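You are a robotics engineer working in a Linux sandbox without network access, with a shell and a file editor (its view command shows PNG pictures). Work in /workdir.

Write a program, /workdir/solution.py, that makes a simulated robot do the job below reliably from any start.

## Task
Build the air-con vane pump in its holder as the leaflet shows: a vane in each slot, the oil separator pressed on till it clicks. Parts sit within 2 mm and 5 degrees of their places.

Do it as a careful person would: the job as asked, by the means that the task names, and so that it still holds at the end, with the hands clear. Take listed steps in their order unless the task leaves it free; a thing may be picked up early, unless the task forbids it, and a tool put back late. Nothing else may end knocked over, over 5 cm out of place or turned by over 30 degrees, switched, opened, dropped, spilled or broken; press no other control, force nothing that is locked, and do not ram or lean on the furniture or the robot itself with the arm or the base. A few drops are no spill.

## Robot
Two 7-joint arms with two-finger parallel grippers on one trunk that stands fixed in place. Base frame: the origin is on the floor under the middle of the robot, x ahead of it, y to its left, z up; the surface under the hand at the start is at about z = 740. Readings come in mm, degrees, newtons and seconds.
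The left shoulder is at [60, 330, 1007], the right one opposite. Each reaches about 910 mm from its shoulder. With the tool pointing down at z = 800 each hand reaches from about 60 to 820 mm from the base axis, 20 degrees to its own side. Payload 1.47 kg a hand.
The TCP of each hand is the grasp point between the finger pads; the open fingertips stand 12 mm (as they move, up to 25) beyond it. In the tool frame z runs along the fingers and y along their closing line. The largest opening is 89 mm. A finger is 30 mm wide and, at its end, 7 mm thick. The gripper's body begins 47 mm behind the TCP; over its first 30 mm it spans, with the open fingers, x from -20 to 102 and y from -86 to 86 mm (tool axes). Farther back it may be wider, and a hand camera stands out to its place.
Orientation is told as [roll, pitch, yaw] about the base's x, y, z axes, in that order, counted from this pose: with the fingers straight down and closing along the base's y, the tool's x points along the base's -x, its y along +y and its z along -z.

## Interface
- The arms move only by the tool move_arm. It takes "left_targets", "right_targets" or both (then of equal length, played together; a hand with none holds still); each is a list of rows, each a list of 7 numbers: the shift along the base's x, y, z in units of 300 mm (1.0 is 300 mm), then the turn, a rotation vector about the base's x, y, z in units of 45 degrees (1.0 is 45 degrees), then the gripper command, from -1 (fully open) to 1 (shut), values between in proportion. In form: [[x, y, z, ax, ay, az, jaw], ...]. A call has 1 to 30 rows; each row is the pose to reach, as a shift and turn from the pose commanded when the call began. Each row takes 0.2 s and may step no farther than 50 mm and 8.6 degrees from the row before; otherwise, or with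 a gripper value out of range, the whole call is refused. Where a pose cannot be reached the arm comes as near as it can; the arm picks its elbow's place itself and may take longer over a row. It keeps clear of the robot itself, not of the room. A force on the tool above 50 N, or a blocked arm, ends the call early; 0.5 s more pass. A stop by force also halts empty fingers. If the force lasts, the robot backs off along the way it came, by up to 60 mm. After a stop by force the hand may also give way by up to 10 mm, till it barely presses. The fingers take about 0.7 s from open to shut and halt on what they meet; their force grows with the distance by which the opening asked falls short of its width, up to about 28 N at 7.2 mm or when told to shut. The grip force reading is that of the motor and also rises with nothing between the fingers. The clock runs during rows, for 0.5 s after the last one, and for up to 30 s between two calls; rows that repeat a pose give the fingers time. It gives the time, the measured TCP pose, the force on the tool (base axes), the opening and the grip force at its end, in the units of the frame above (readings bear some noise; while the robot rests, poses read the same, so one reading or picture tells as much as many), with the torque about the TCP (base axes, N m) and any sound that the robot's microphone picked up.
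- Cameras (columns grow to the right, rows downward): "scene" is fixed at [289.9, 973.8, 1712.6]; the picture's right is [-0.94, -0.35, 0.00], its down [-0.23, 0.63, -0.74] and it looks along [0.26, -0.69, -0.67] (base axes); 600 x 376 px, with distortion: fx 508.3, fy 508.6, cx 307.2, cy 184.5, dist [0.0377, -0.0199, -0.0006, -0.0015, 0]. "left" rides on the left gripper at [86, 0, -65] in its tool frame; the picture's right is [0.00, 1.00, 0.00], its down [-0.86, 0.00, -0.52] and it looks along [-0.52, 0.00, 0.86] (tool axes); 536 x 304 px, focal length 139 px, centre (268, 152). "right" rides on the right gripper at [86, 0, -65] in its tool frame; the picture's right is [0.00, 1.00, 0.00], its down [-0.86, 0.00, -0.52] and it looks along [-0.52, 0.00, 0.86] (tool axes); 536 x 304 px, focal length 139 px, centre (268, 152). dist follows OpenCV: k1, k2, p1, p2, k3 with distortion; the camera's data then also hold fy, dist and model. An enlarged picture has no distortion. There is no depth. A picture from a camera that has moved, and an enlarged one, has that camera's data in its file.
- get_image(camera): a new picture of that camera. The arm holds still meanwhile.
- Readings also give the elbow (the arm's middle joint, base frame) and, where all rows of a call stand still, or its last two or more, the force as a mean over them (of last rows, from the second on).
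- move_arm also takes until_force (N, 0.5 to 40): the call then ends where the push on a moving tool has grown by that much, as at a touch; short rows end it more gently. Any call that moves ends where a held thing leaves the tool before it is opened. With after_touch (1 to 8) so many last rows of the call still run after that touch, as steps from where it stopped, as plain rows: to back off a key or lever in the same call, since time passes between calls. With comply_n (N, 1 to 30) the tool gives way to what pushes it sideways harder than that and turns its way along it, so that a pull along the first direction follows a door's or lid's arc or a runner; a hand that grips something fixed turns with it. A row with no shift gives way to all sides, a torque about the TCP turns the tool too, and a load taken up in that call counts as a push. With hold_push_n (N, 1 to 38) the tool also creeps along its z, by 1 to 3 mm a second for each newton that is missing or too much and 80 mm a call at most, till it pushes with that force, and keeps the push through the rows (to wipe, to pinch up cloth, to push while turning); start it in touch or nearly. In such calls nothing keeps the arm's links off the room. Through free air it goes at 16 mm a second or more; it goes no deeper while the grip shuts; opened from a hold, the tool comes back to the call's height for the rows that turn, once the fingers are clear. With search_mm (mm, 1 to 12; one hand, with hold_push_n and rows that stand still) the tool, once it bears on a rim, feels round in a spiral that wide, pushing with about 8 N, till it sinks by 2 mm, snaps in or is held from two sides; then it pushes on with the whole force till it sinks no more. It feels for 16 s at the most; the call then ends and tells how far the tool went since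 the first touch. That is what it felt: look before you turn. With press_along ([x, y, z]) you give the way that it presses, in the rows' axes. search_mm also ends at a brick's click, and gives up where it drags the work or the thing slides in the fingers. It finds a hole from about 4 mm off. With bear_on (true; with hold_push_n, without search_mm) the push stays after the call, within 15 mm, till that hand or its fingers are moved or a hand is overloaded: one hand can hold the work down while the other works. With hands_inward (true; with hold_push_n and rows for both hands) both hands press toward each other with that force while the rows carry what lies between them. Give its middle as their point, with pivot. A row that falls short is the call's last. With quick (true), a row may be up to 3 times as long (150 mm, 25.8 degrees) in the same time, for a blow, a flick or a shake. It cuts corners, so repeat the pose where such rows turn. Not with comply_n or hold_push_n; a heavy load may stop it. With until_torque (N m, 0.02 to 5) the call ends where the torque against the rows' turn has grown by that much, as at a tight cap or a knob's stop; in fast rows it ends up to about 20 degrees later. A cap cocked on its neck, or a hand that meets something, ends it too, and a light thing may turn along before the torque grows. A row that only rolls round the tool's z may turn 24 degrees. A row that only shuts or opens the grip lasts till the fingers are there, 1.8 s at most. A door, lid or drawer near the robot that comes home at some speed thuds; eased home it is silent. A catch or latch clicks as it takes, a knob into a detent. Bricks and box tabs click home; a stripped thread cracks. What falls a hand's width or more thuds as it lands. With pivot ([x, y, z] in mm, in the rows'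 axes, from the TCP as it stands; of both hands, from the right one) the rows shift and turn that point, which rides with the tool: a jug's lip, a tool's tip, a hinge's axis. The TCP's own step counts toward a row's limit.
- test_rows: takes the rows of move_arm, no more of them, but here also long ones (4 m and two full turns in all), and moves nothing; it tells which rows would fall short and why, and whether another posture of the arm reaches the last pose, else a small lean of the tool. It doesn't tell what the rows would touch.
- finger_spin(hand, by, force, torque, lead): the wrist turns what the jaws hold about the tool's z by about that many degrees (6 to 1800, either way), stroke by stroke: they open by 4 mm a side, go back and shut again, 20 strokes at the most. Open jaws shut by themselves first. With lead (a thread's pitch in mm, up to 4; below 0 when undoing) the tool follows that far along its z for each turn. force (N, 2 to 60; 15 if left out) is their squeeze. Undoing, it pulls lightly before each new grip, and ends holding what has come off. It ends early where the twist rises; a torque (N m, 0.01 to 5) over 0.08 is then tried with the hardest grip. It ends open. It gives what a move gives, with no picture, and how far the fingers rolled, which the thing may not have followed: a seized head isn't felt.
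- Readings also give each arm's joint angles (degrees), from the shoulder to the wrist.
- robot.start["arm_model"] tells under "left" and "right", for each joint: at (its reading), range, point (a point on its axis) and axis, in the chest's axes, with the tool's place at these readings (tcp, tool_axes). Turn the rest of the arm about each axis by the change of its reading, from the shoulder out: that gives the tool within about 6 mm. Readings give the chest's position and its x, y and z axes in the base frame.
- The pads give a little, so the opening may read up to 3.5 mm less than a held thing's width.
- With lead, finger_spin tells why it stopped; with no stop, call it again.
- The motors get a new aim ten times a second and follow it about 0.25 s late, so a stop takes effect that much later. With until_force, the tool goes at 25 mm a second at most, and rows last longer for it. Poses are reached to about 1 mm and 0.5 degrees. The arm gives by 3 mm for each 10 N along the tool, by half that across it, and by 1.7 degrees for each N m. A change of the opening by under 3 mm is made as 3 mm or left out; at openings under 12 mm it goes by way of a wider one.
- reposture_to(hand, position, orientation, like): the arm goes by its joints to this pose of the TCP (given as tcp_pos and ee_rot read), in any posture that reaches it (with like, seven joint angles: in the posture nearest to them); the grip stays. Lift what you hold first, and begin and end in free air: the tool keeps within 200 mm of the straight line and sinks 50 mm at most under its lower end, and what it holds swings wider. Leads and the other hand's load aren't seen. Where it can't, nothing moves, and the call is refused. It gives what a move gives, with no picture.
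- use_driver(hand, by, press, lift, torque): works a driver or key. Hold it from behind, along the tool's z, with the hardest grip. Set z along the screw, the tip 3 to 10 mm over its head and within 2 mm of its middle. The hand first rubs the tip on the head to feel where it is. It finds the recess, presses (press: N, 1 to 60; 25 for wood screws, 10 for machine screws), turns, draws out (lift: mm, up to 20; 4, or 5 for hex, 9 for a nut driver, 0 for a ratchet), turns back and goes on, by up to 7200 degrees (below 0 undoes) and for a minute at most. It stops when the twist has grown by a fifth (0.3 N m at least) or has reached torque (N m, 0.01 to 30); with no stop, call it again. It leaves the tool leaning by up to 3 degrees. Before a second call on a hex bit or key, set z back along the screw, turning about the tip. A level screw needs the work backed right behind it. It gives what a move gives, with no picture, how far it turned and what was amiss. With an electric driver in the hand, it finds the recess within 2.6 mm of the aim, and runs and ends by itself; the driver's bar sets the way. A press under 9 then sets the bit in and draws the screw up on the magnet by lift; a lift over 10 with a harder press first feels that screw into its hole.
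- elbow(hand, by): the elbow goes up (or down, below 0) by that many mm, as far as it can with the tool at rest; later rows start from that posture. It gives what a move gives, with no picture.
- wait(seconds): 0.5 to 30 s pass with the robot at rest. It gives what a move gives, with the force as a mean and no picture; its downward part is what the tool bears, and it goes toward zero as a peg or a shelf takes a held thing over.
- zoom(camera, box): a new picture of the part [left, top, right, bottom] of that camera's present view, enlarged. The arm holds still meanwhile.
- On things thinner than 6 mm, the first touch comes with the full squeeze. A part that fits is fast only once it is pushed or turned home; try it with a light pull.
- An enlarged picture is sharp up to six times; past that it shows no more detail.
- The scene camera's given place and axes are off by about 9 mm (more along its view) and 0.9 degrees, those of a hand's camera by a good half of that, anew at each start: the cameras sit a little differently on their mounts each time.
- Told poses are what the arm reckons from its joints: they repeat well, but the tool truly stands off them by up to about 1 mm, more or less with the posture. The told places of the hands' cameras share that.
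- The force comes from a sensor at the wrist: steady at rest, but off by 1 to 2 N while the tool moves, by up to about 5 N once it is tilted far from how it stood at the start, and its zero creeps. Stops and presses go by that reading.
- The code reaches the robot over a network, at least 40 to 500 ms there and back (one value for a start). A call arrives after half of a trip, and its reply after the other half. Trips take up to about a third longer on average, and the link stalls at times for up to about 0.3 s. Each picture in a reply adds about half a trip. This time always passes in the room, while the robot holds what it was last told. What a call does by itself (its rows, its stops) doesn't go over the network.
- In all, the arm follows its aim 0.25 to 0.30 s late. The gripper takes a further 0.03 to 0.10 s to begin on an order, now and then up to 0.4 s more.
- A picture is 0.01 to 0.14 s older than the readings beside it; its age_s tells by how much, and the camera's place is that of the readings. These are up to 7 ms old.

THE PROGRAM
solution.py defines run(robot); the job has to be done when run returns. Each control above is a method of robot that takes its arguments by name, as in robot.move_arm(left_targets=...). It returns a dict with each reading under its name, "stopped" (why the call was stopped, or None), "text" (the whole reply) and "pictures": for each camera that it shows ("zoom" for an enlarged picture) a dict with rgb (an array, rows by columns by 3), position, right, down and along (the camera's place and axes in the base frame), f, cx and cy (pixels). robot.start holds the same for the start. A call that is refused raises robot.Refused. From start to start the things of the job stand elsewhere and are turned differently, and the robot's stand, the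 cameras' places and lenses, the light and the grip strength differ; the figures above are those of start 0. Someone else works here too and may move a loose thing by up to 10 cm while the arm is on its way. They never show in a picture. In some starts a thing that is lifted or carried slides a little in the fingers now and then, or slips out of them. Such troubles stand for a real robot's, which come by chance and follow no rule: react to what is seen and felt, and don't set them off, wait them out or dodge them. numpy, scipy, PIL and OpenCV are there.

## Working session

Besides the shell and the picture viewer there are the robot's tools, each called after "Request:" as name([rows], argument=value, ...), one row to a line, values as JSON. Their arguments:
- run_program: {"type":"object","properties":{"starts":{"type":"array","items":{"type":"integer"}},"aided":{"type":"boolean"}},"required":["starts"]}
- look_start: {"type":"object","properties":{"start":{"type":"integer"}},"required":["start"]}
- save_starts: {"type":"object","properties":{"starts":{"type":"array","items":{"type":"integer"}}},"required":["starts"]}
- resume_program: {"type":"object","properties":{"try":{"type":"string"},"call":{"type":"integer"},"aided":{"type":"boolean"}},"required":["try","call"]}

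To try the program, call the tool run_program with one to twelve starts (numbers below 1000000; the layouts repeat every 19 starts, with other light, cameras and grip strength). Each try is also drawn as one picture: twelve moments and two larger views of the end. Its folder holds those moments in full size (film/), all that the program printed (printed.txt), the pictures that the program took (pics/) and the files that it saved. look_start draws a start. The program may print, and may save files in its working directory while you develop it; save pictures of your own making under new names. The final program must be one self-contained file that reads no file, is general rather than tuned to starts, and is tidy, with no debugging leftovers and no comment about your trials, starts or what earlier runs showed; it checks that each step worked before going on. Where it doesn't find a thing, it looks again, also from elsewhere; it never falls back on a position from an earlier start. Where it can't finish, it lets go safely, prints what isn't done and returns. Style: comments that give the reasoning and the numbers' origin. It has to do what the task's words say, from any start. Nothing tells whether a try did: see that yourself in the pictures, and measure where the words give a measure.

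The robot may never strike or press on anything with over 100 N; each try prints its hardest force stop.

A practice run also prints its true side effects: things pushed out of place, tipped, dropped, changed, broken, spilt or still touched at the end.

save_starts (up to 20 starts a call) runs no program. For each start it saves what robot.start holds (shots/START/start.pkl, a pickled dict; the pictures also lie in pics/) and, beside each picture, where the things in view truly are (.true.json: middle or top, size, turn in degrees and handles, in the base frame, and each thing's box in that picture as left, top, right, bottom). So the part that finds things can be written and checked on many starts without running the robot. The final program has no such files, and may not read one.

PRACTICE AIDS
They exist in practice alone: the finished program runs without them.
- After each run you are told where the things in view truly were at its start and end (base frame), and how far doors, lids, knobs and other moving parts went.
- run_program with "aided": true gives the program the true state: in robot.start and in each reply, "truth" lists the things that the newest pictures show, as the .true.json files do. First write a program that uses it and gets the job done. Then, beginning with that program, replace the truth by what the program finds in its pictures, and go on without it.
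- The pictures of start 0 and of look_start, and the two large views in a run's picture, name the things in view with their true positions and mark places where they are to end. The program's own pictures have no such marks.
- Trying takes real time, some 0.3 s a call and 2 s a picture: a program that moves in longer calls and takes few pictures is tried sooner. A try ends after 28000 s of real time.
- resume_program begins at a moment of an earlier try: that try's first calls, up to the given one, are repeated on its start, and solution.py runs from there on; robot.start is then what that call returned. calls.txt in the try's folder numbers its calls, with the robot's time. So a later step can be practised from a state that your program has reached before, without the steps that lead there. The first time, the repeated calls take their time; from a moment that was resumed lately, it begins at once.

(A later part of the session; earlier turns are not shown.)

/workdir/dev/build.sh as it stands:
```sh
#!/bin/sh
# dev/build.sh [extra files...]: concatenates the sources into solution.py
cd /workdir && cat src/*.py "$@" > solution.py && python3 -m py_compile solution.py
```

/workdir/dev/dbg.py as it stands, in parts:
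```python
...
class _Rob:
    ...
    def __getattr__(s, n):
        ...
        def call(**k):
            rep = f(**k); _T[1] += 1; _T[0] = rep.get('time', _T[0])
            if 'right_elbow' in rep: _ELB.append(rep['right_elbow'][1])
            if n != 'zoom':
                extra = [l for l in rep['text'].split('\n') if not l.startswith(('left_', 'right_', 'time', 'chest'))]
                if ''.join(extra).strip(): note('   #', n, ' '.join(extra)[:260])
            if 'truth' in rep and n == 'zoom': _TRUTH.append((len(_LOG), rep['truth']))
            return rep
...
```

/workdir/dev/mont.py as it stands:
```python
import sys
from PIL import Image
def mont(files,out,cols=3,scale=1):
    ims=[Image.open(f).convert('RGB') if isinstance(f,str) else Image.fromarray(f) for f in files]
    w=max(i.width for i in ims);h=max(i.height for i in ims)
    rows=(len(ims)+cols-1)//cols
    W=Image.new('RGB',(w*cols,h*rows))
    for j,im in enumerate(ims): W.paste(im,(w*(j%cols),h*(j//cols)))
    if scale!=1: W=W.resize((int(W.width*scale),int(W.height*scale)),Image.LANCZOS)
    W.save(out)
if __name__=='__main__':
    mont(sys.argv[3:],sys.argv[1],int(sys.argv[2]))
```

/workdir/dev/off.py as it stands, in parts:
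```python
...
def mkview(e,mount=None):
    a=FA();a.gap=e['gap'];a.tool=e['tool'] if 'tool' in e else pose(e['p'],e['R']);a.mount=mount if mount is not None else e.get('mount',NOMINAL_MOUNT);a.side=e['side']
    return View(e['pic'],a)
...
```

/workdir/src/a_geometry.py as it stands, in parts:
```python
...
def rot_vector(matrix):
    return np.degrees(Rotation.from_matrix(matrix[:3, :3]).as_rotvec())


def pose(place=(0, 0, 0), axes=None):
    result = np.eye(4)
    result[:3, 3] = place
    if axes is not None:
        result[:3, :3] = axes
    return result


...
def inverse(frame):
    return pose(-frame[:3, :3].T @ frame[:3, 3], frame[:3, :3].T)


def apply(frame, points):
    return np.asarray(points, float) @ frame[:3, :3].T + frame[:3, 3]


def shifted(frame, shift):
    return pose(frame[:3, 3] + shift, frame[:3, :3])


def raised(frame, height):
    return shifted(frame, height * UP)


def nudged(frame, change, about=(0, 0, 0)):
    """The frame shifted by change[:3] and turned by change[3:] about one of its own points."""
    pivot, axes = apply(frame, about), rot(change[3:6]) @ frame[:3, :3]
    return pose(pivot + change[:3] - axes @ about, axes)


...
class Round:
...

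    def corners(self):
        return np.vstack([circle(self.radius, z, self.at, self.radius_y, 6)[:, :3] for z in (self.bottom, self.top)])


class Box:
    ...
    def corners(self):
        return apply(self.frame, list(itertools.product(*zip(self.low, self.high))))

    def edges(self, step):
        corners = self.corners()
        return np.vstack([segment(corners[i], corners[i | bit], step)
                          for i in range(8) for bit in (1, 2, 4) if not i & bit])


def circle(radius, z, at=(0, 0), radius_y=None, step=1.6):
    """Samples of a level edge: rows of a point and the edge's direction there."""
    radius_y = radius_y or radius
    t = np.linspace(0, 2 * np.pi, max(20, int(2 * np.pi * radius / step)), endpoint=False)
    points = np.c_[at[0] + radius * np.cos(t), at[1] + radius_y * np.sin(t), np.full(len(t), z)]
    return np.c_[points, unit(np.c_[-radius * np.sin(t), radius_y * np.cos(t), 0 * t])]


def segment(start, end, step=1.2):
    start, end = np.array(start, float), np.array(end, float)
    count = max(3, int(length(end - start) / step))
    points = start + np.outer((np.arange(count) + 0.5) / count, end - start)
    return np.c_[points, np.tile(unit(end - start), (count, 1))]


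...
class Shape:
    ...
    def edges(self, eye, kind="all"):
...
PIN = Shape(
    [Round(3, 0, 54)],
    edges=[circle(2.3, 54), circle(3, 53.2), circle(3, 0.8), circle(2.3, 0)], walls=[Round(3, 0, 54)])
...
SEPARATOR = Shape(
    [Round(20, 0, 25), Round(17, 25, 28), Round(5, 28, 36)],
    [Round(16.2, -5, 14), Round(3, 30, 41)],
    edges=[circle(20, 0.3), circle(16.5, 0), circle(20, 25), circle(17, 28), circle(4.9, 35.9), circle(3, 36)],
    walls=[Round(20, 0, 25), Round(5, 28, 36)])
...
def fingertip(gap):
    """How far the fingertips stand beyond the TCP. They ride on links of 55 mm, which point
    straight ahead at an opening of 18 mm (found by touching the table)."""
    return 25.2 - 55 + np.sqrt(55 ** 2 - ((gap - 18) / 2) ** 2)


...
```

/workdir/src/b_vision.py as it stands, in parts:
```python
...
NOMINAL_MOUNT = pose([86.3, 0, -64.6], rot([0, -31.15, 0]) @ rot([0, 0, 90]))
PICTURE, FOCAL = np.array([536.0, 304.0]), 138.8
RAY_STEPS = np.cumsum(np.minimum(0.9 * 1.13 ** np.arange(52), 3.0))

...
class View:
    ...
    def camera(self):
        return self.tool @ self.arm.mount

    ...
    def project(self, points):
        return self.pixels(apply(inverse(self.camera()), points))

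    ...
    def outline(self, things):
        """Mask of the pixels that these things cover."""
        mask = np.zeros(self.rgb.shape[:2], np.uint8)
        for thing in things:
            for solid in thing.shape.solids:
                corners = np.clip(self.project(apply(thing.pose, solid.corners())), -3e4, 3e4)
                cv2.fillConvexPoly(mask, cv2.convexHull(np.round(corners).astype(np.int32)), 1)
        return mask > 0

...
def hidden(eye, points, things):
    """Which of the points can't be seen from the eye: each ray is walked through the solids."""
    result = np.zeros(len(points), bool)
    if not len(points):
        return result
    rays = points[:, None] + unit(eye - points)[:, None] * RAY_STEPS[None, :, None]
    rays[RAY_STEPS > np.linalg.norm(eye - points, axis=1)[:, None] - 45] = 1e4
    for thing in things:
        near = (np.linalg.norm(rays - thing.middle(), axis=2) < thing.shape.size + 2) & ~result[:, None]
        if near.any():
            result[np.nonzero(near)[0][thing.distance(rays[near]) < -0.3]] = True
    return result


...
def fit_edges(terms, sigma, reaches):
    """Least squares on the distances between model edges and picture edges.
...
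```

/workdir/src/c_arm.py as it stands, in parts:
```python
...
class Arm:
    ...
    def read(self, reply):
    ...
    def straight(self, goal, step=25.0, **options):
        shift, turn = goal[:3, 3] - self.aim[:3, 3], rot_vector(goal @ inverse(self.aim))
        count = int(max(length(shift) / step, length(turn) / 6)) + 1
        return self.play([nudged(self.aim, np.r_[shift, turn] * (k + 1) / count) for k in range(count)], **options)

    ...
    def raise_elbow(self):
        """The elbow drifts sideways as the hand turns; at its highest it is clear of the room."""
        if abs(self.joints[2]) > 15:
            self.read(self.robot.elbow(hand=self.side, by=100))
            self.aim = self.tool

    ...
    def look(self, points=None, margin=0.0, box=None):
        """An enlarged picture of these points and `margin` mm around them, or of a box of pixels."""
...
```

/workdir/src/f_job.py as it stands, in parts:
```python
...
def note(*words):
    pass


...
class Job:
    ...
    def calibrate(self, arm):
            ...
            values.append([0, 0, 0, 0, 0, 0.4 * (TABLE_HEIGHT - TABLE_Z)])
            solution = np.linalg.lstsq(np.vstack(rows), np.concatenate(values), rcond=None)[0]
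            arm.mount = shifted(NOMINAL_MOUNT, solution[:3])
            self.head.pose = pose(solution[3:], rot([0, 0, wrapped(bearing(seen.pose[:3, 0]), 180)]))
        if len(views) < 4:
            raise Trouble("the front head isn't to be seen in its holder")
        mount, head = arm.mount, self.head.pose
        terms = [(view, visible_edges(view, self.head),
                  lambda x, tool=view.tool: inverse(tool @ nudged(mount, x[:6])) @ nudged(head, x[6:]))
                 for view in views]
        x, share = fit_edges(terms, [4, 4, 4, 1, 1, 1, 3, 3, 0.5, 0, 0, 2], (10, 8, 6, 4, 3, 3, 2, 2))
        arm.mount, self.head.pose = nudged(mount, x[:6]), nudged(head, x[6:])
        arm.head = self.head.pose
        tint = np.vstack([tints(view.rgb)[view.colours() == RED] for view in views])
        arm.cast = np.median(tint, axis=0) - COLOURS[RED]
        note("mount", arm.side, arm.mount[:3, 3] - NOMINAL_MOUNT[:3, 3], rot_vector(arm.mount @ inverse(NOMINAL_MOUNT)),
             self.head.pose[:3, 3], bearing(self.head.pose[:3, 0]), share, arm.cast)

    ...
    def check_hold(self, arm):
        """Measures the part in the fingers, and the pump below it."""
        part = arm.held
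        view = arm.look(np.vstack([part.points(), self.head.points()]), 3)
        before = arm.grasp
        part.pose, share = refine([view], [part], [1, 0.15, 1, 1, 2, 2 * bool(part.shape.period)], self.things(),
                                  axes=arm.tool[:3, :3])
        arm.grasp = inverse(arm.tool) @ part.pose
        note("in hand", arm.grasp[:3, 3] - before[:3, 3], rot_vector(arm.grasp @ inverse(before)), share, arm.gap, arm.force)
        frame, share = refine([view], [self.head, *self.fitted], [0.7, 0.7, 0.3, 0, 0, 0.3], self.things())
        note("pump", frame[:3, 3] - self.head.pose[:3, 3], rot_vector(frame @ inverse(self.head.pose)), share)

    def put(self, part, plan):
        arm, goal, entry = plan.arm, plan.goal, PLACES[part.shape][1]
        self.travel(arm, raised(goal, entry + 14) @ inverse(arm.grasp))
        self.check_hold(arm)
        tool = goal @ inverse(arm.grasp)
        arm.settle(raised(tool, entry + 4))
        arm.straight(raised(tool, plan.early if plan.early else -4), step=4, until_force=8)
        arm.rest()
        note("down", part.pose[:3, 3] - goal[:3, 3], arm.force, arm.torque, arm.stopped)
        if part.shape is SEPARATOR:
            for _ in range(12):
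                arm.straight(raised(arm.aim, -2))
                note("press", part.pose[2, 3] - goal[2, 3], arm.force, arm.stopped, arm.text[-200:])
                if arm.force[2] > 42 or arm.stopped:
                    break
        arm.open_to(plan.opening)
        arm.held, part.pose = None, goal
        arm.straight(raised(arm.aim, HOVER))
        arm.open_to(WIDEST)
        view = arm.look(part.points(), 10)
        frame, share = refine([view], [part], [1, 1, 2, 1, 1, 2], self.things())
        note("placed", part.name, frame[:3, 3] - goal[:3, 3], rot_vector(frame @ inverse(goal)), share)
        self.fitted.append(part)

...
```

Request:
run_program(starts=[0])

```text
start 0: the program ran to its end; ended at 310 s after 189 calls; force stops 0; side effects: none; picture: runs/007_start0/film.png
truly, at the start (base frame, mm): dowel pin middle [577.0, 205.0, 779.0], turned -90.0 degrees; dowel pin middle [632.0, 205.0, 779.0], turned -90.0 degrees; oval-bore cylinder middle [702.0, 347.0, 770.0], turned -40.0 degrees; slotted rotor middle [511.0, 214.0, 787.0], turned -9.0 degrees; sliding vane middle [597.0, -10.0, 770.0], turned -90.0 degrees; sliding vane middle [597.0, -48.0, 770.0], turned -90.0 degrees; sliding vane middle [597.0, -86.0, 770.0], turned -90.0 degrees; sliding vane middle [597.0, -124.0, 770.0], turned -90.0 degrees; sliding vane middle [597.0, -162.0, 770.0], turned -90.0 degrees; compressor rear plate middle [768.0, -51.0, 765.0], turned 105.0 degrees; oil separator middle [772.0, -159.0, 770.0], turned -172.0 degrees; compressor front head middle [647.0, 90.0, 776.0], turned -90.0 degrees; red work board middle [677.0, 90.0, 766.0], turned -90.0 degrees
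truly, at the end (base frame, mm): dowel pin middle [609.0, 90.0, 822.0], turned -104.0 degrees; dowel pin middle [685.0, 89.0, 823.0], turned -106.0 degrees; oval-bore cylinder middle [702.0, 347.0, 770.0], turned -40.0 degrees; slotted rotor middle [511.0, 214.0, 787.0], turned -9.0 degrees; sliding vane middle [597.0, -10.0, 770.0], turned -90.0 degrees; sliding vane middle [597.0, -48.0, 770.0], turned -90.0 degrees; sliding vane middle [597.0, -86.0, 770.0], turned -90.0 degrees; sliding vane middle [597.0, -124.0, 770.0], turned -90.0 degrees; sliding vane middle [597.0, -162.0, 770.0], turned -90.0 degrees; compressor rear plate middle [768.0, -51.0, 765.0], turned 105.0 degrees; oil separator middle [772.0, -159.0, 770.0], turned -172.0 degrees; compressor front head middle [646.0, 90.0, 776.0], turned -91.0 degrees; red work board middle [677.0, 90.0, 766.0], turned -90.0 degrees; vane pump leaflet middle [943.0, 92.0, 873.0], turned -91.0 degrees
 "solution.py", line 1259, in build
    self.fit(part)
    ~~~~~~~~^^^^^^
  File "solution.py", line 1234, in fit
    arm = self.go_to_see(part.middle(), 190)
                         ~~~~~~~~~~~^^
  File "solution.py", line 270, in middle
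    return apply(self.pose, self.shape.middle)
  File "solution.py", line 56, in apply
    return np.asarray(points, float) @ frame[:3, :3].T + frame[:3, 3]
                                       ~~~~~^^^^^^^^
TypeError: 'NoneType' object is not subscriptable
```

```bash
cd /workdir && wc -l src/*.py && cut -c1-230 runs/007_start0/log.txt | head -120
```

```text
  319 src/a_geometry.py
  219 src/b_vision.py
  133 src/c_arm.py
  117 src/d_find.py
  115 src/e_plan.py
  362 src/f_job.py
 1265 total
[1s c1 v-1]    # elbow right hand out of reach, approached as far as the arm can: row 1
[3s c2 v1]    # elbow right hand out of reach, approached as far as the arm can: row 1
[5s c3 v1]    # move_arm right joints allow a turn about the tool's z of: [280.0, -70.0]
[6s c4 v1]    # elbow left hand out of reach, approached as far as the arm can: row 1
[11s c5 v1]    # move_arm left joints allow a turn about the tool's z of: [140.0, -200.0]
[12s c6 v1]    # move_arm left joints allow a turn about the tool's z of: [170.0, -180.0]
[19s c9 v2]    # move_arm left joints allow a turn about the tool's z of: [50.0, -320.0]
[20s c10 v2]    # move_arm left joints allow a turn about the tool's z of: [50.0, -320.0]
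[21s c12 v3] calib left [651.1   89.91 793.9 ] 0.91
[25s c13 v3]    # move_arm left joints allow a turn about the tool's z of: [140.0, -230.0]
[26s c15 v4] calib left [647.42  93.95 797.64] 0.88
[30s c16 v4]    # move_arm left joints allow a turn about the tool's z of: [250.0, -170.0]
[31s c18 v5] calib left [647.5   90.42 798.33] 0.93
[34s c19 v5]    # move_arm left joints allow a turn about the tool's z of: [310.0, -70.0]
[36s c21 v6] calib left [647.17  90.32 798.04] 0.92
[37s c22 v6]    # elbow left hand out of reach, approached as far as the arm can: row 1
[41s c23 v6]    # move_arm left joints allow a turn about the tool's z of: [170.0, -220.0]
[42s c25 v7] calib left [647.31  90.44 798.18] 0.88
[42s c25 v7] mount left [ 2.89  2.78 -3.89] [0.17 0.06 0.41] [647.29  90.28 797.91] -0.42 0.90 [-0.08 -0.09]
[47s c26 v7]    # move_arm left joints allow a turn about the tool's z of: [130.0, -270.0]
[48s c27 v7]    # elbow right hand out of reach, approached as far as the arm can: row 1
[50s c28 v7]    # move_arm right joints allow a turn about the tool's z of: [250.0, -120.0]
[52s c30 v8] calib right [647.04  93.26 798.79] 0.80
[54s c31 v8]    # move_arm right joints allow a turn about the tool's z of: [240.0, -140.0]
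[55s c33 v9] calib right [647.89  93.01 797.78] 0.81
[59s c34 v9]    # move_arm right joints allow a turn about the tool's z of: [160.0, -220.0]
[60s c36 v10] calib right [645.72  90.75 798.2 ] 0.77
[62s c37 v10]    # elbow right hand out of reach, approached as far as the arm can: row 1
[63s c38 v10]    # move_arm right joints allow a turn about the tool's z of: [130.0, -240.0]
[64s c40 v11] calib right [646.61  90.67 798.17] 0.79
[66s c41 v11]    # elbow right hand out of reach, approached as far as the arm can: row 1
[69s c42 v11]    # move_arm right joints allow a turn about the tool's z of: [200.0, -180.0]
[70s c44 v12] calib right [646.5   90.77 798.15] 0.84
[70s c44 v12] mount right [-2.45  0.07  0.78] [ 0.21 -0.02 -0.16] [646.48  90.79 798.02] -0.06 0.79 [-0.03 -0.05]
[73s c45 v12]    # move_arm right joints allow a turn about the tool's z of: [200.0, -190.0]
[79s c48 v13]    # move_arm right joints allow a turn about the tool's z of: [280.0, -70.0]
[80s c49 v13]    # elbow left hand out of reach, approached as far as the arm can: row 1
[83s c50 v13]    # move_arm left joints allow a turn about the tool's z of: [180.0, -170.0]
[87s c53 v14]    # move_arm left joints allow a turn about the tool's z of: [230.0, -210.0]
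[91s c56 v15]    # move_arm left joints allow a turn about the tool's z of: [130.0, -260.0]
[95s c57 v15]    # move_arm right joints allow a turn about the tool's z of: [220.0, -180.0]
[100s c60 v16]    # move_arm right joints allow a turn about the tool's z of: [280.0, -70.0]
[102s c61 v16]    # elbow left hand out of reach, approached as far as the arm can: row 1
[105s c62 v16]    # move_arm left joints allow a turn about the tool's z of: [190.0, -200.0]
[108s c65 v17]    # elbow left hand out of reach, approached as far as the arm can: row 1
[110s c66 v17]    # move_arm left joints allow a turn about the tool's z of: [190.0, -200.0]
[113s c69 v18]    # elbow left hand out of reach, approached as far as the arm can: row 1
[116s c70 v18]    # move_arm left joints allow a turn about the tool's z of: [130.0, -270.0]
[120s c71 v18]    # move_arm right joints allow a turn about the tool's z of: [200.0, -190.0]
[123s c74 v19]    # elbow right hand out of reach, approached as far as the arm can: row 1
[128s c75 v19]    # move_arm right joints allow a turn about the tool's z of: [280.0, -70.0]
[129s c76 v19]    # elbow left hand out of reach, approached as far as the arm can: row 1
[132s c77 v19]    # move_arm left joints allow a turn about the tool's z of: [230.0, -220.0]
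[135s c80 v20]    # elbow left hand out of reach, approached as far as the arm can: row 1
[138s c81 v20]    # move_arm left joints allow a turn about the tool's z of: [220.0, -220.0]
[143s c84 v21]    # move_arm left joints allow a turn about the tool's z of: [130.0, -270.0]
[148s c85 v21]    # move_arm right joints allow a turn about the tool's z of: [220.0, -230.0]
[154s c88 v22]    # move_arm right joints allow a turn about the tool's z of: [280.0, -70.0]
[154s c89 v22]    # elbow left hand out of reach, approached as far as the arm can: row 1
[158s c90 v22]    # move_arm left joints allow a turn about the tool's z of: [180.0, -170.0]
[159s c92 v23] plan dowel pin 1 left [ 0.    0.   61.87] 180.00 0
[162s c93 v23]    # move_arm left joints allow a turn about the tool's z of: [220.0, -190.0]
[163s c95 v24] measure dowel pin 1 [631.79 205.96 752.01] [-0.11 -0.26 -0.06] 0.79
[164s c96 v24]    # move_arm left joints allow a turn about the tool's z of: [220.0, -190.0]
[166s c97 v24]    # move_arm left joints allow a turn about the tool's z of: [220.0, -190.0]
[168s c98 v24]    # move_arm left joints allow a turn about the tool's z of: [220.0, -190.0]
[168s c99 v24]    # move_arm left joints allow a turn about the tool's z of: [220.0, -190.0]
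[169s c100 v24]    # move_arm left joints allow a turn about the tool's z of: [220.0, -190.0]
[170s c101 v24]    # move_arm left joints allow a turn about the tool's z of: [220.0, -190.0]
[171s c102 v24]    # move_arm left joints allow a turn about the tool's z of: [220.0, -190.0]
[172s c103 v24] gripped dowel pin 1 5.70 6 [-0.1  0.  -0.2]
[174s c104 v24]    # move_arm left joints allow a turn about the tool's z of: [220.0, -190.0]
[174s c104 v24] lifted 5.70 [ 0.   0.2 -0.5] [-0.03  0.01  0.  ]
[177s c105 v24]    # move_arm left joints allow a turn about the tool's z of: [200.0, -180.0]
[178s c107 v25] in hand [ 0.13  0.06 -0.34] [-0.29  0.43 -0.  ] 0.28 5.70 [ 0.1  0.1 -0.3]
[178s c107 v25] pump [ 0.27  0.42 -0.03] [ 0.    0.   -0.09] 0.75
[179s c108 v25]    # move_arm left joints allow a turn about the tool's z of: [200.0, -180.0]
[180s c109 v25]    # move_arm left joints allow a turn about the tool's z of: [200.0, -180.0]
[181s c110 v25]    # move_arm left joints allow a turn about the tool's z of: [200.0, -180.0]
[183s c111 v25]    # move_arm left joints allow a turn about the tool's z of: [200.0, -180.0] stopped in row 5 (left hand): the force on the tool changed by as much as was asked; the commanded pose now lies on the row's line, as f
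[184s c112 v25] down [ 1.07 -0.73  7.76] [ 2.4 -0.6 -0.6] [-0.08 -0.14  0.  ] None
[185s c113 v25]    # move_arm left joints allow a turn about the tool's z of: [200.0, -180.0]
[186s c114 v25]    # move_arm left joints allow a turn about the tool's z of: [190.0, -180.0]
[188s c115 v25]    # move_arm left joints allow a turn about the tool's z of: [190.0, -180.0]
[189s c117 v26] placed dowel pin 1 [ 0.38  0.37 -0.62] [0.32 0.03 0.  ] 0.75
[189s c117 v26] plan dowel pin 2 left [ 0.    0.   61.87] 180.00 0
[191s c118 v26]    # move_arm left joints allow a turn about the tool's z of: [180.0, -210.0]
[192s c120 v27] measure dowel pin 2 [577.07 206.01 751.98] [-0.19 -0.22 -0.06] 0.82
[194s c121 v27]    # move_arm left joints allow a turn about the tool's z of: [180.0, -210.0]
[195s c122 v27]    # move_arm left joints allow a turn about the tool's z of: [210.0, -210.0]
[196s c123 v27]    # move_arm left joints allow a turn about the tool's z of: [210.0, -210.0]
[197s c124 v27]    # move_arm left joints allow a turn about the tool's z of: [210.0, -210.0]
[198s c125 v27]    # move_arm left joints allow a turn about the tool's z of: [210.0, -210.0]
[199s c126 v27]    # move_arm left joints allow a turn about the tool's z of: [210.0, -210.0]
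[200s c127 v27]    # move_arm left joints allow a turn about the tool's z of: [210.0, -210.0]
[201s c128 v27] gripped dowel pin 2 6.00 6 [-1.  -0.8  0.1]
[203s c129 v27]    # move_arm left joints allow a turn about the tool's z of: [210.0, -210.0]
[203s c129 v27] lifted 6.00 [-0.2 -0.2 -0.5] [ 0.03 -0.04  0.  ]
[206s c130 v27]    # move_arm left joints allow a turn about the tool's z of: [200.0, -210.0]
[207s c132 v28] in hand [ 0.16 -0.01  0.22] [ 0.01 -0.17  0.  ] 0.34 6.00 [-0.1  0.2 -0.5]
[207s c132 v28] pump [0.21 0.51 0.01] [ 0.    0.   -0.06] 0.63
[208s c133 v28]    # move_arm left joints allow a turn about the tool's z of: [200.0, -210.0]
[209s c134 v28]    # move_arm left joints allow a turn about the tool's z of: [200.0, -210.0]
[210s c135 v28]    # move_arm left joints allow a turn about the tool's z of: [200.0, -210.0]
[211s c136 v28]    # move_arm left joints allow a turn about the tool's z of: [200.0, -210.0] stopped in row 5 (left hand): the force on the tool changed by as much as was asked; the commanded pose now lies on the row's line, as f
[212s c137 v28] down [ 1.2  -0.73  7.6 ] [ 2.3 -1.2 -0.3] [-0.05 -0.13  0.  ] None
[214s c138 v28]    # move_arm left joints allow a turn about the tool's z of: [200.0, -210.0]
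[215s c139 v28]    # move_arm left joints allow a turn about the tool's z of: [180.0, -190.0]
[216s c140 v28]    # move_arm left joints allow a turn about the tool's z of: [180.0, -190.0]
[217s c142 v29] placed dowel pin 2 [ 0.32  0.36 -0.14] [ 0.08  0.   -0.  ] 0.54
[221s c143 v29]    # move_arm left joints allow a turn about the tool's z of: [90.0, -270.0]
[226s c144 v29]    # move_arm right joints allow a turn about the tool's z of: [200.0, -190.0]
[232s c147 v30]    # move_arm right joints allow a turn about the tool's z of: [280.0, -70.0]
[232s c148 v30]    # elbow left hand out of reach, approached as far as the arm can: row 1
[236s c149 v30]    # move_arm left joints allow a turn about the tool's z of: [190.0, -170.0]
[239s c152 v31]    # move_arm left joints allow a turn about the tool's z of: [230.0, -210.0]
[244s c155 v32]    # move_arm left joints allow a turn about the tool's z of: [130.0, -270.0]
[248s c156 v32]    # move_arm right joints allow a turn about the tool's z of: [220.0, -180.0]
[253s c159 v33]    # move_arm right joints allow a turn about the tool's z of: [280.0, -70.0]
[255s c160 v33]    # elbow left hand out of reach, approached as far as the arm can: row 1
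```

```bash
cd /workdir && sed -i "s/if not l.startswith(('left_', 'right_', 'time', 'chest'))\]/if not l.startswith(('left_', 'right_', 'time', 'chest')) and 'joints allow' not in l and n != 'elbow']/" dev/dbg.py && python3 dev/show.py 007 2 3 5 8 13 14 15 16 24-29 c3
```

```text
(no output)
```

View /workdir/dev/a.png

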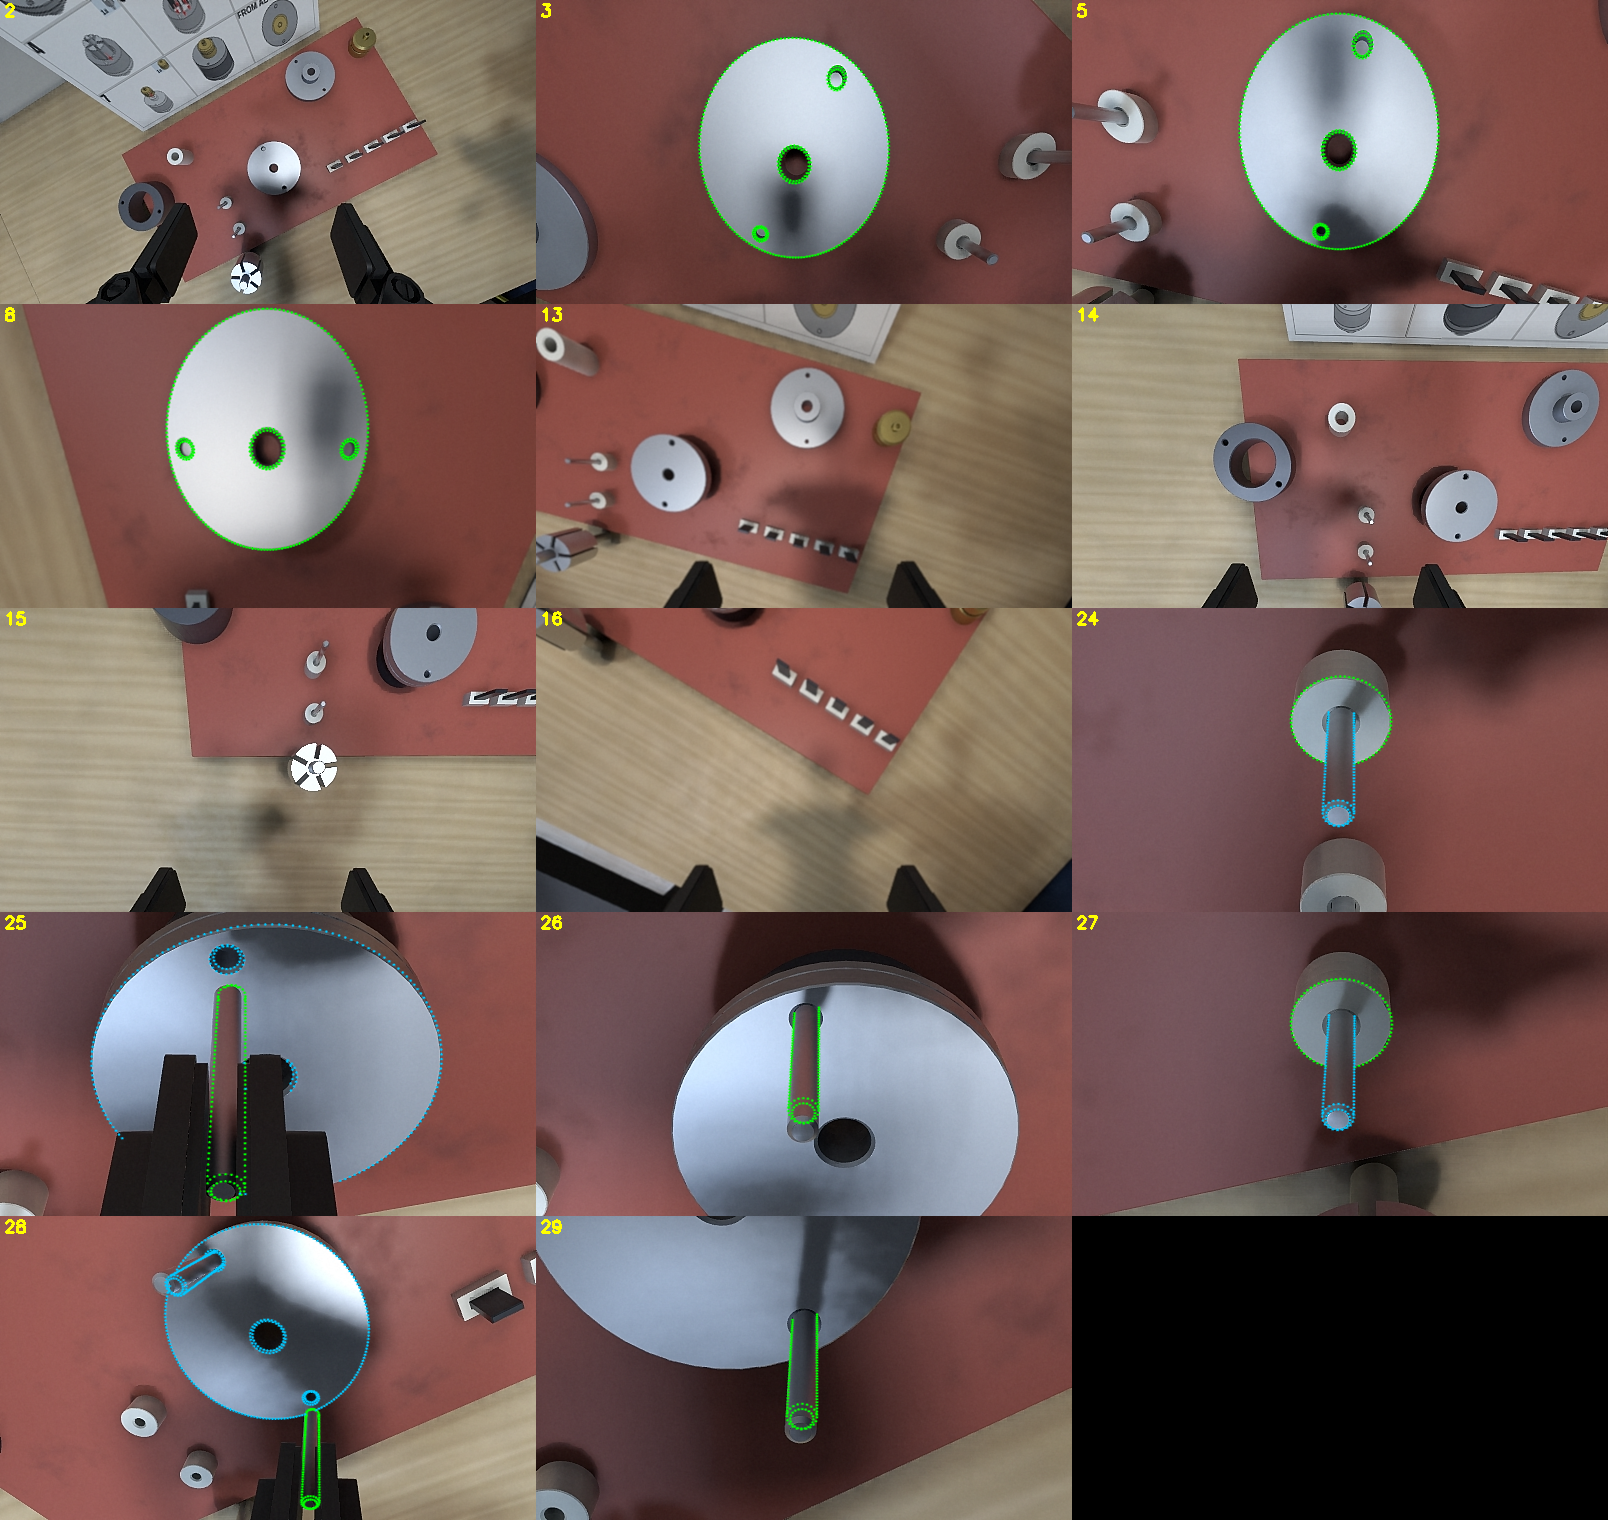

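```bash
cd /workdir && python3 - <<'E'
exec(open('/workdir/dev/off.py').read())
L=pickle.load(open('runs/007_start0/log.pkl','rb'));L4=pickle.load(open('runs/004_start8/log.pkl','rb'))
ims=[]
for v in [mkview(L[2],L[24]['mount']),mkview(L[25]),mkview(L4[15],shifted(NOMINAL_MOUNT,np.array([-1.6,5.6,-8.9]))),mkview(L4[14],shifted(NOMINAL_MOUNT,np.array([-1.6,5.6,-8.9])))]:
    # rectify onto plane x=15 of the tool
    Z,Y=np.meshgrid(np.arange(35,-25,-.15),np.arange(-70,70,.15),indexing='ij')
    px=v.project(apply(v.tool,np.stack([0*Y+15,Y,Z],-1))).astype(np.float32)
    im=cv2.remap((255*(v.rgb/255.)**.5).astype(np.uint8),px[...,0],px[...,1],cv2.INTER_CUBIC)
    for z in range(30,-25,-10): im[int((35-z)/.15),::4]=(0,255,0)
    for y in range(-60,70,10): im[::4,int((y+70)/.15)]=(0,255,0)
    ims.append(im);print(v.gap,fingertip(v.gap))
mont(ims,'dev/a.png',2)
E
```

```text
88.8 12.293229859444143
5.7 24.85507753173533
88.8 12.293229859444143
3.7 24.733269661739524
```

View /workdir/dev/a.png

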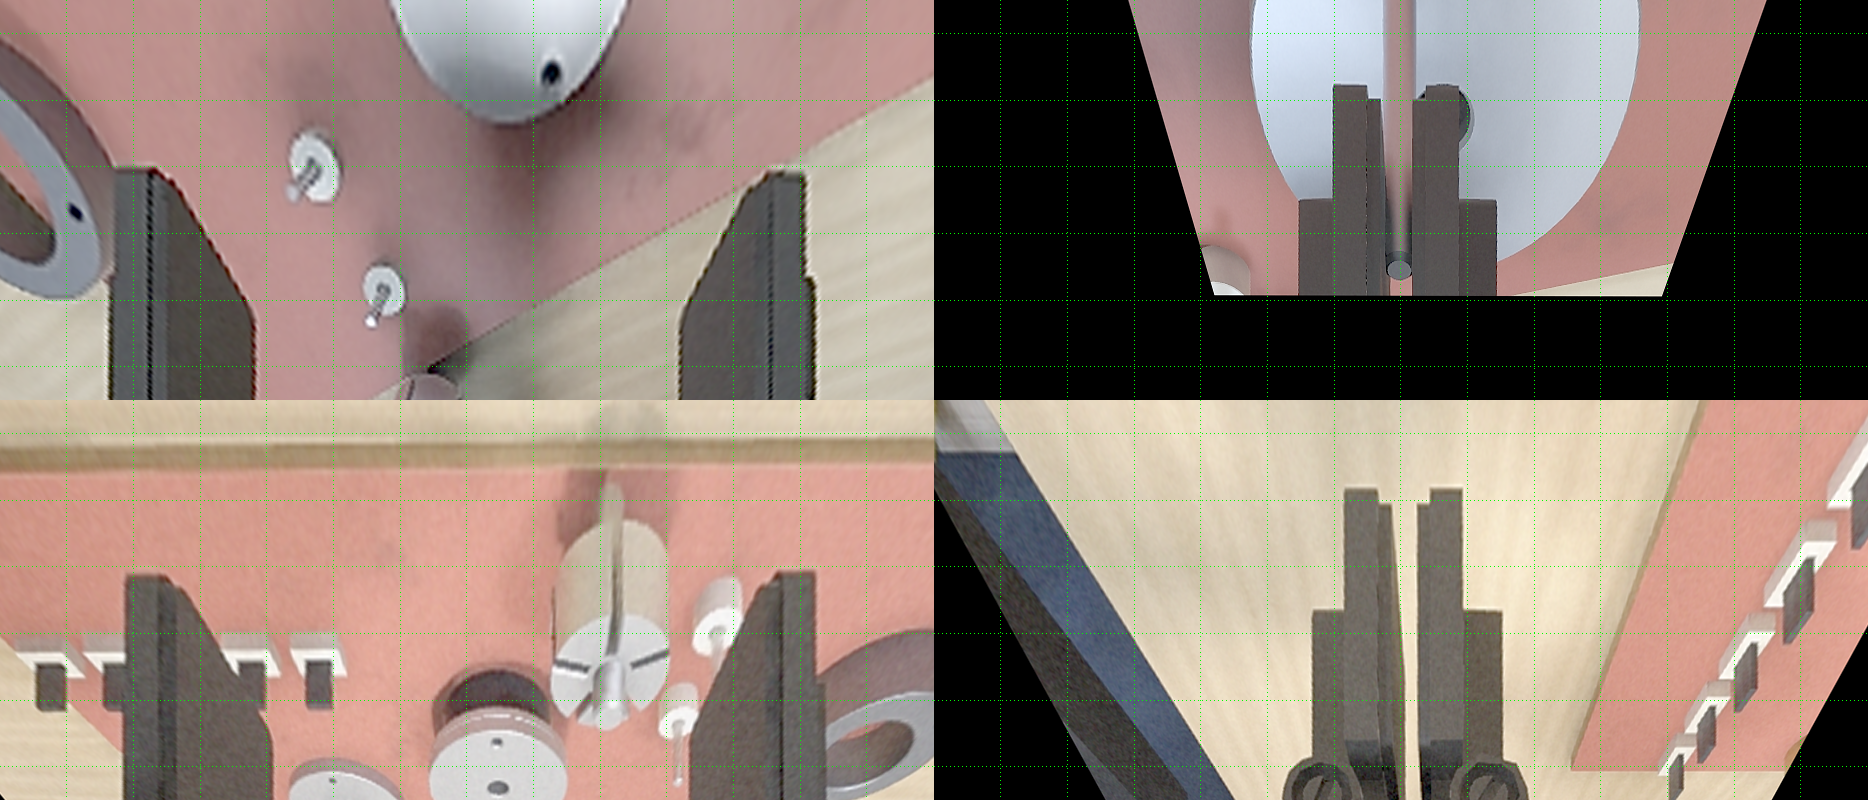

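```bash
cd /workdir && python3 - <<'E'
p='src/a_geometry.py';s=open(p).read()
s=s.replace('''    def corners(self):
        return np.vstack([circle(self.radius, z, self.at, self.radius_y, 6)[:, :3] for z in (self.bottom, self.top)])
''','''    def edges(self, step):
        return np.vstack([circle(self.radius, z, self.at, self.radius_y, step) for z in (self.bottom, self.top)])
''')
open(p,'w').write(s)
p='src/b_vision.py';s=open(p).read()
s=s.replace('''                corners = np.clip(self.project(apply(thing.pose, solid.corners())), -3e4, 3e4)
                cv2.fillConvexPoly(mask, cv2.convexHull(np.round(corners).astype(np.int32)), 1)
''','''                seen = apply(inverse(self.camera()) @ thing.pose, solid.edges(3)[:, :3])
                pixels = self.pixels(seen[seen[:, 2] > OWN_HOUSING])
                if len(pixels):
                    cv2.fillConvexPoly(mask, cv2.convexHull(np.round(pixels).astype(np.int32)), 1)
''')
s=s.replace("[:, None] - 45] = 1e4","[:, None] - OWN_HOUSING] = 1e4")
s=s.replace('''RAY_STEPS =''','''# Nothing but the camera's own housing is nearer to it than this.
OWN_HOUSING = 45.0
RAY_STEPS =''',1)
open(p,'w').write(s)
p='src/c_arm.py';s=open(p).read()
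s=s.replace("if abs(self.joints[2]) > 15:","if abs(self.joints[2]) > (15 if self.side == \"right\" else 45):")
open(p,'w').write(s)
p='src/f_job.py';s=open(p).read()
s=s.replace('''        x, share = fit_edges(terms, [4, 4, 4, 1, 1, 1, 3, 3, 0.5, 0, 0, 2], (10, 8, 6, 4, 3, 3, 2, 2))
        arm.mount, self.head.pose = nudged(mount, x[:6]), nudged(head, x[6:])
''','''        # The outer edges of the open fingers, 7 mm beyond the pads, show where their middle is.
        fingers = np.vstack([segment([15, y, -4], [15, y, 8], 0.05) for y in (-51.4, 51.4)])
        terms.append((arm.look(apply(arm.tool, fingers[:, :3]), 8), fingers,
                      lambda x: inverse(nudged(mount, x[:6])) @ np.diag([1, 1 + x[12] / 51.4, 1, 1])))
        x, share = fit_edges(terms, [4, 4, 4, 1, 1, 1, 3, 3, 0.5, 0, 0, 2, 1], (10, 8, 6, 4, 3, 3, 2, 2))
        arm.mount, self.head.pose = nudged(mount, x[:6]), nudged(head, x[6:12])
''')
s=s.replace("nudged(head, x[6:]))","nudged(head, x[6:12]))")
s=s.replace("share, arm.cast)","share, arm.cast, x[12])")
s=s.replace("[1, 0.15, 1, 1, 2, 2 * bool","[1, 0.5, 1, 1, 2, 2 * bool")
s=s.replace('''rot_vector(frame @ inverse(self.head.pose)), share)

''','''rot_vector(frame @ inverse(self.head.pose)), share)
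        return frame @ inverse(self.head.pose)

''')
s=s.replace('''        self.check_hold(arm)
        tool = goal @ inverse(arm.grasp)
''','''        goal = self.check_hold(arm) @ goal
        tool = goal @ inverse(arm.grasp)
''')
s=s.replace('''        if part.shape is SEPARATOR:
            for _ in range(12):''','''        if part.shape is PIN:
            for _ in range(12):
                arm.straight(raised(arm.aim, -1.5))
                note("press", part.pose[2, 3] - goal[2, 3], arm.force, arm.stopped)
                if arm.force[2] > 25 or arm.stopped:
                    break
            arm.straight(arm.tool)
        if part.shape is SEPARATOR:
            for _ in range(12):''')
s=s.replace("arm.held, part.pose = None, goal","arm.held, part.pose = None, plan.goal")
s=s.replace("arm.stopped, arm.text[-200:])","arm.stopped)")
open(p,'w').write(s)
E
dev/build.sh dev/dbg.py
```

```text
(no output)
```

Request:
run_program(starts=[0])

```text
start 0: the program ran to its end; ended at 537 s after 384 calls; force stops 0; side effects: none; picture: runs/008_start0/film.png
truly, at the start (base frame, mm): dowel pin middle [577.0, 205.0, 779.0], turned -90.0 degrees; dowel pin middle [632.0, 205.0, 779.0], turned -90.0 degrees; oval-bore cylinder middle [702.0, 347.0, 770.0], turned -40.0 degrees; slotted rotor middle [511.0, 214.0, 787.0], turned -9.0 degrees; sliding vane middle [597.0, -10.0, 770.0], turned -90.0 degrees; sliding vane middle [597.0, -48.0, 770.0], turned -90.0 degrees; sliding vane middle [597.0, -86.0, 770.0], turned -90.0 degrees; sliding vane middle [597.0, -124.0, 770.0], turned -90.0 degrees; sliding vane middle [597.0, -162.0, 770.0], turned -90.0 degrees; compressor rear plate middle [768.0, -51.0, 765.0], turned 105.0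 degrees; oil separator middle [772.0, -159.0, 770.0], turned -172.0 degrees; compressor front head middle [647.0, 90.0, 776.0], turned -90.0 degrees; red work board middle [677.0, 90.0, 766.0], turned -90.0 degrees
truly, at the end (base frame, mm): dowel pin middle [609.0, 94.0, 820.0], turned -129.0 degrees; oval-bore cylinder middle [704.0, 41.0, 795.0], turned 26.0 degrees; slotted rotor middle [885.0, 694.0, 765.0], turned 73.0 degrees; sliding vane middle [642.0, 114.0, 800.0], turned -125.0 degrees; sliding vane middle [606.0, 161.0, 754.0], turned -161.0 degrees; sliding vane middle [565.0, 40.0, 754.0], turned -22.0 degrees; sliding vane middle [658.0, 12.0, 754.0], turned -138.0 degrees; sliding vane middle [680.0, 95.0, 800.0], turned 127.0 degrees; compressor rear plate middle [647.0, 96.0, 844.0], turned 94.0 degrees; oil separator middle [650.0, 96.0, 868.0], turned -157.0 degrees; compressor front head middle [647.0, 90.0, 776.0], turned -99.0 degrees; yellow patch lead middle [605.0, 840.0, 742.0]
```

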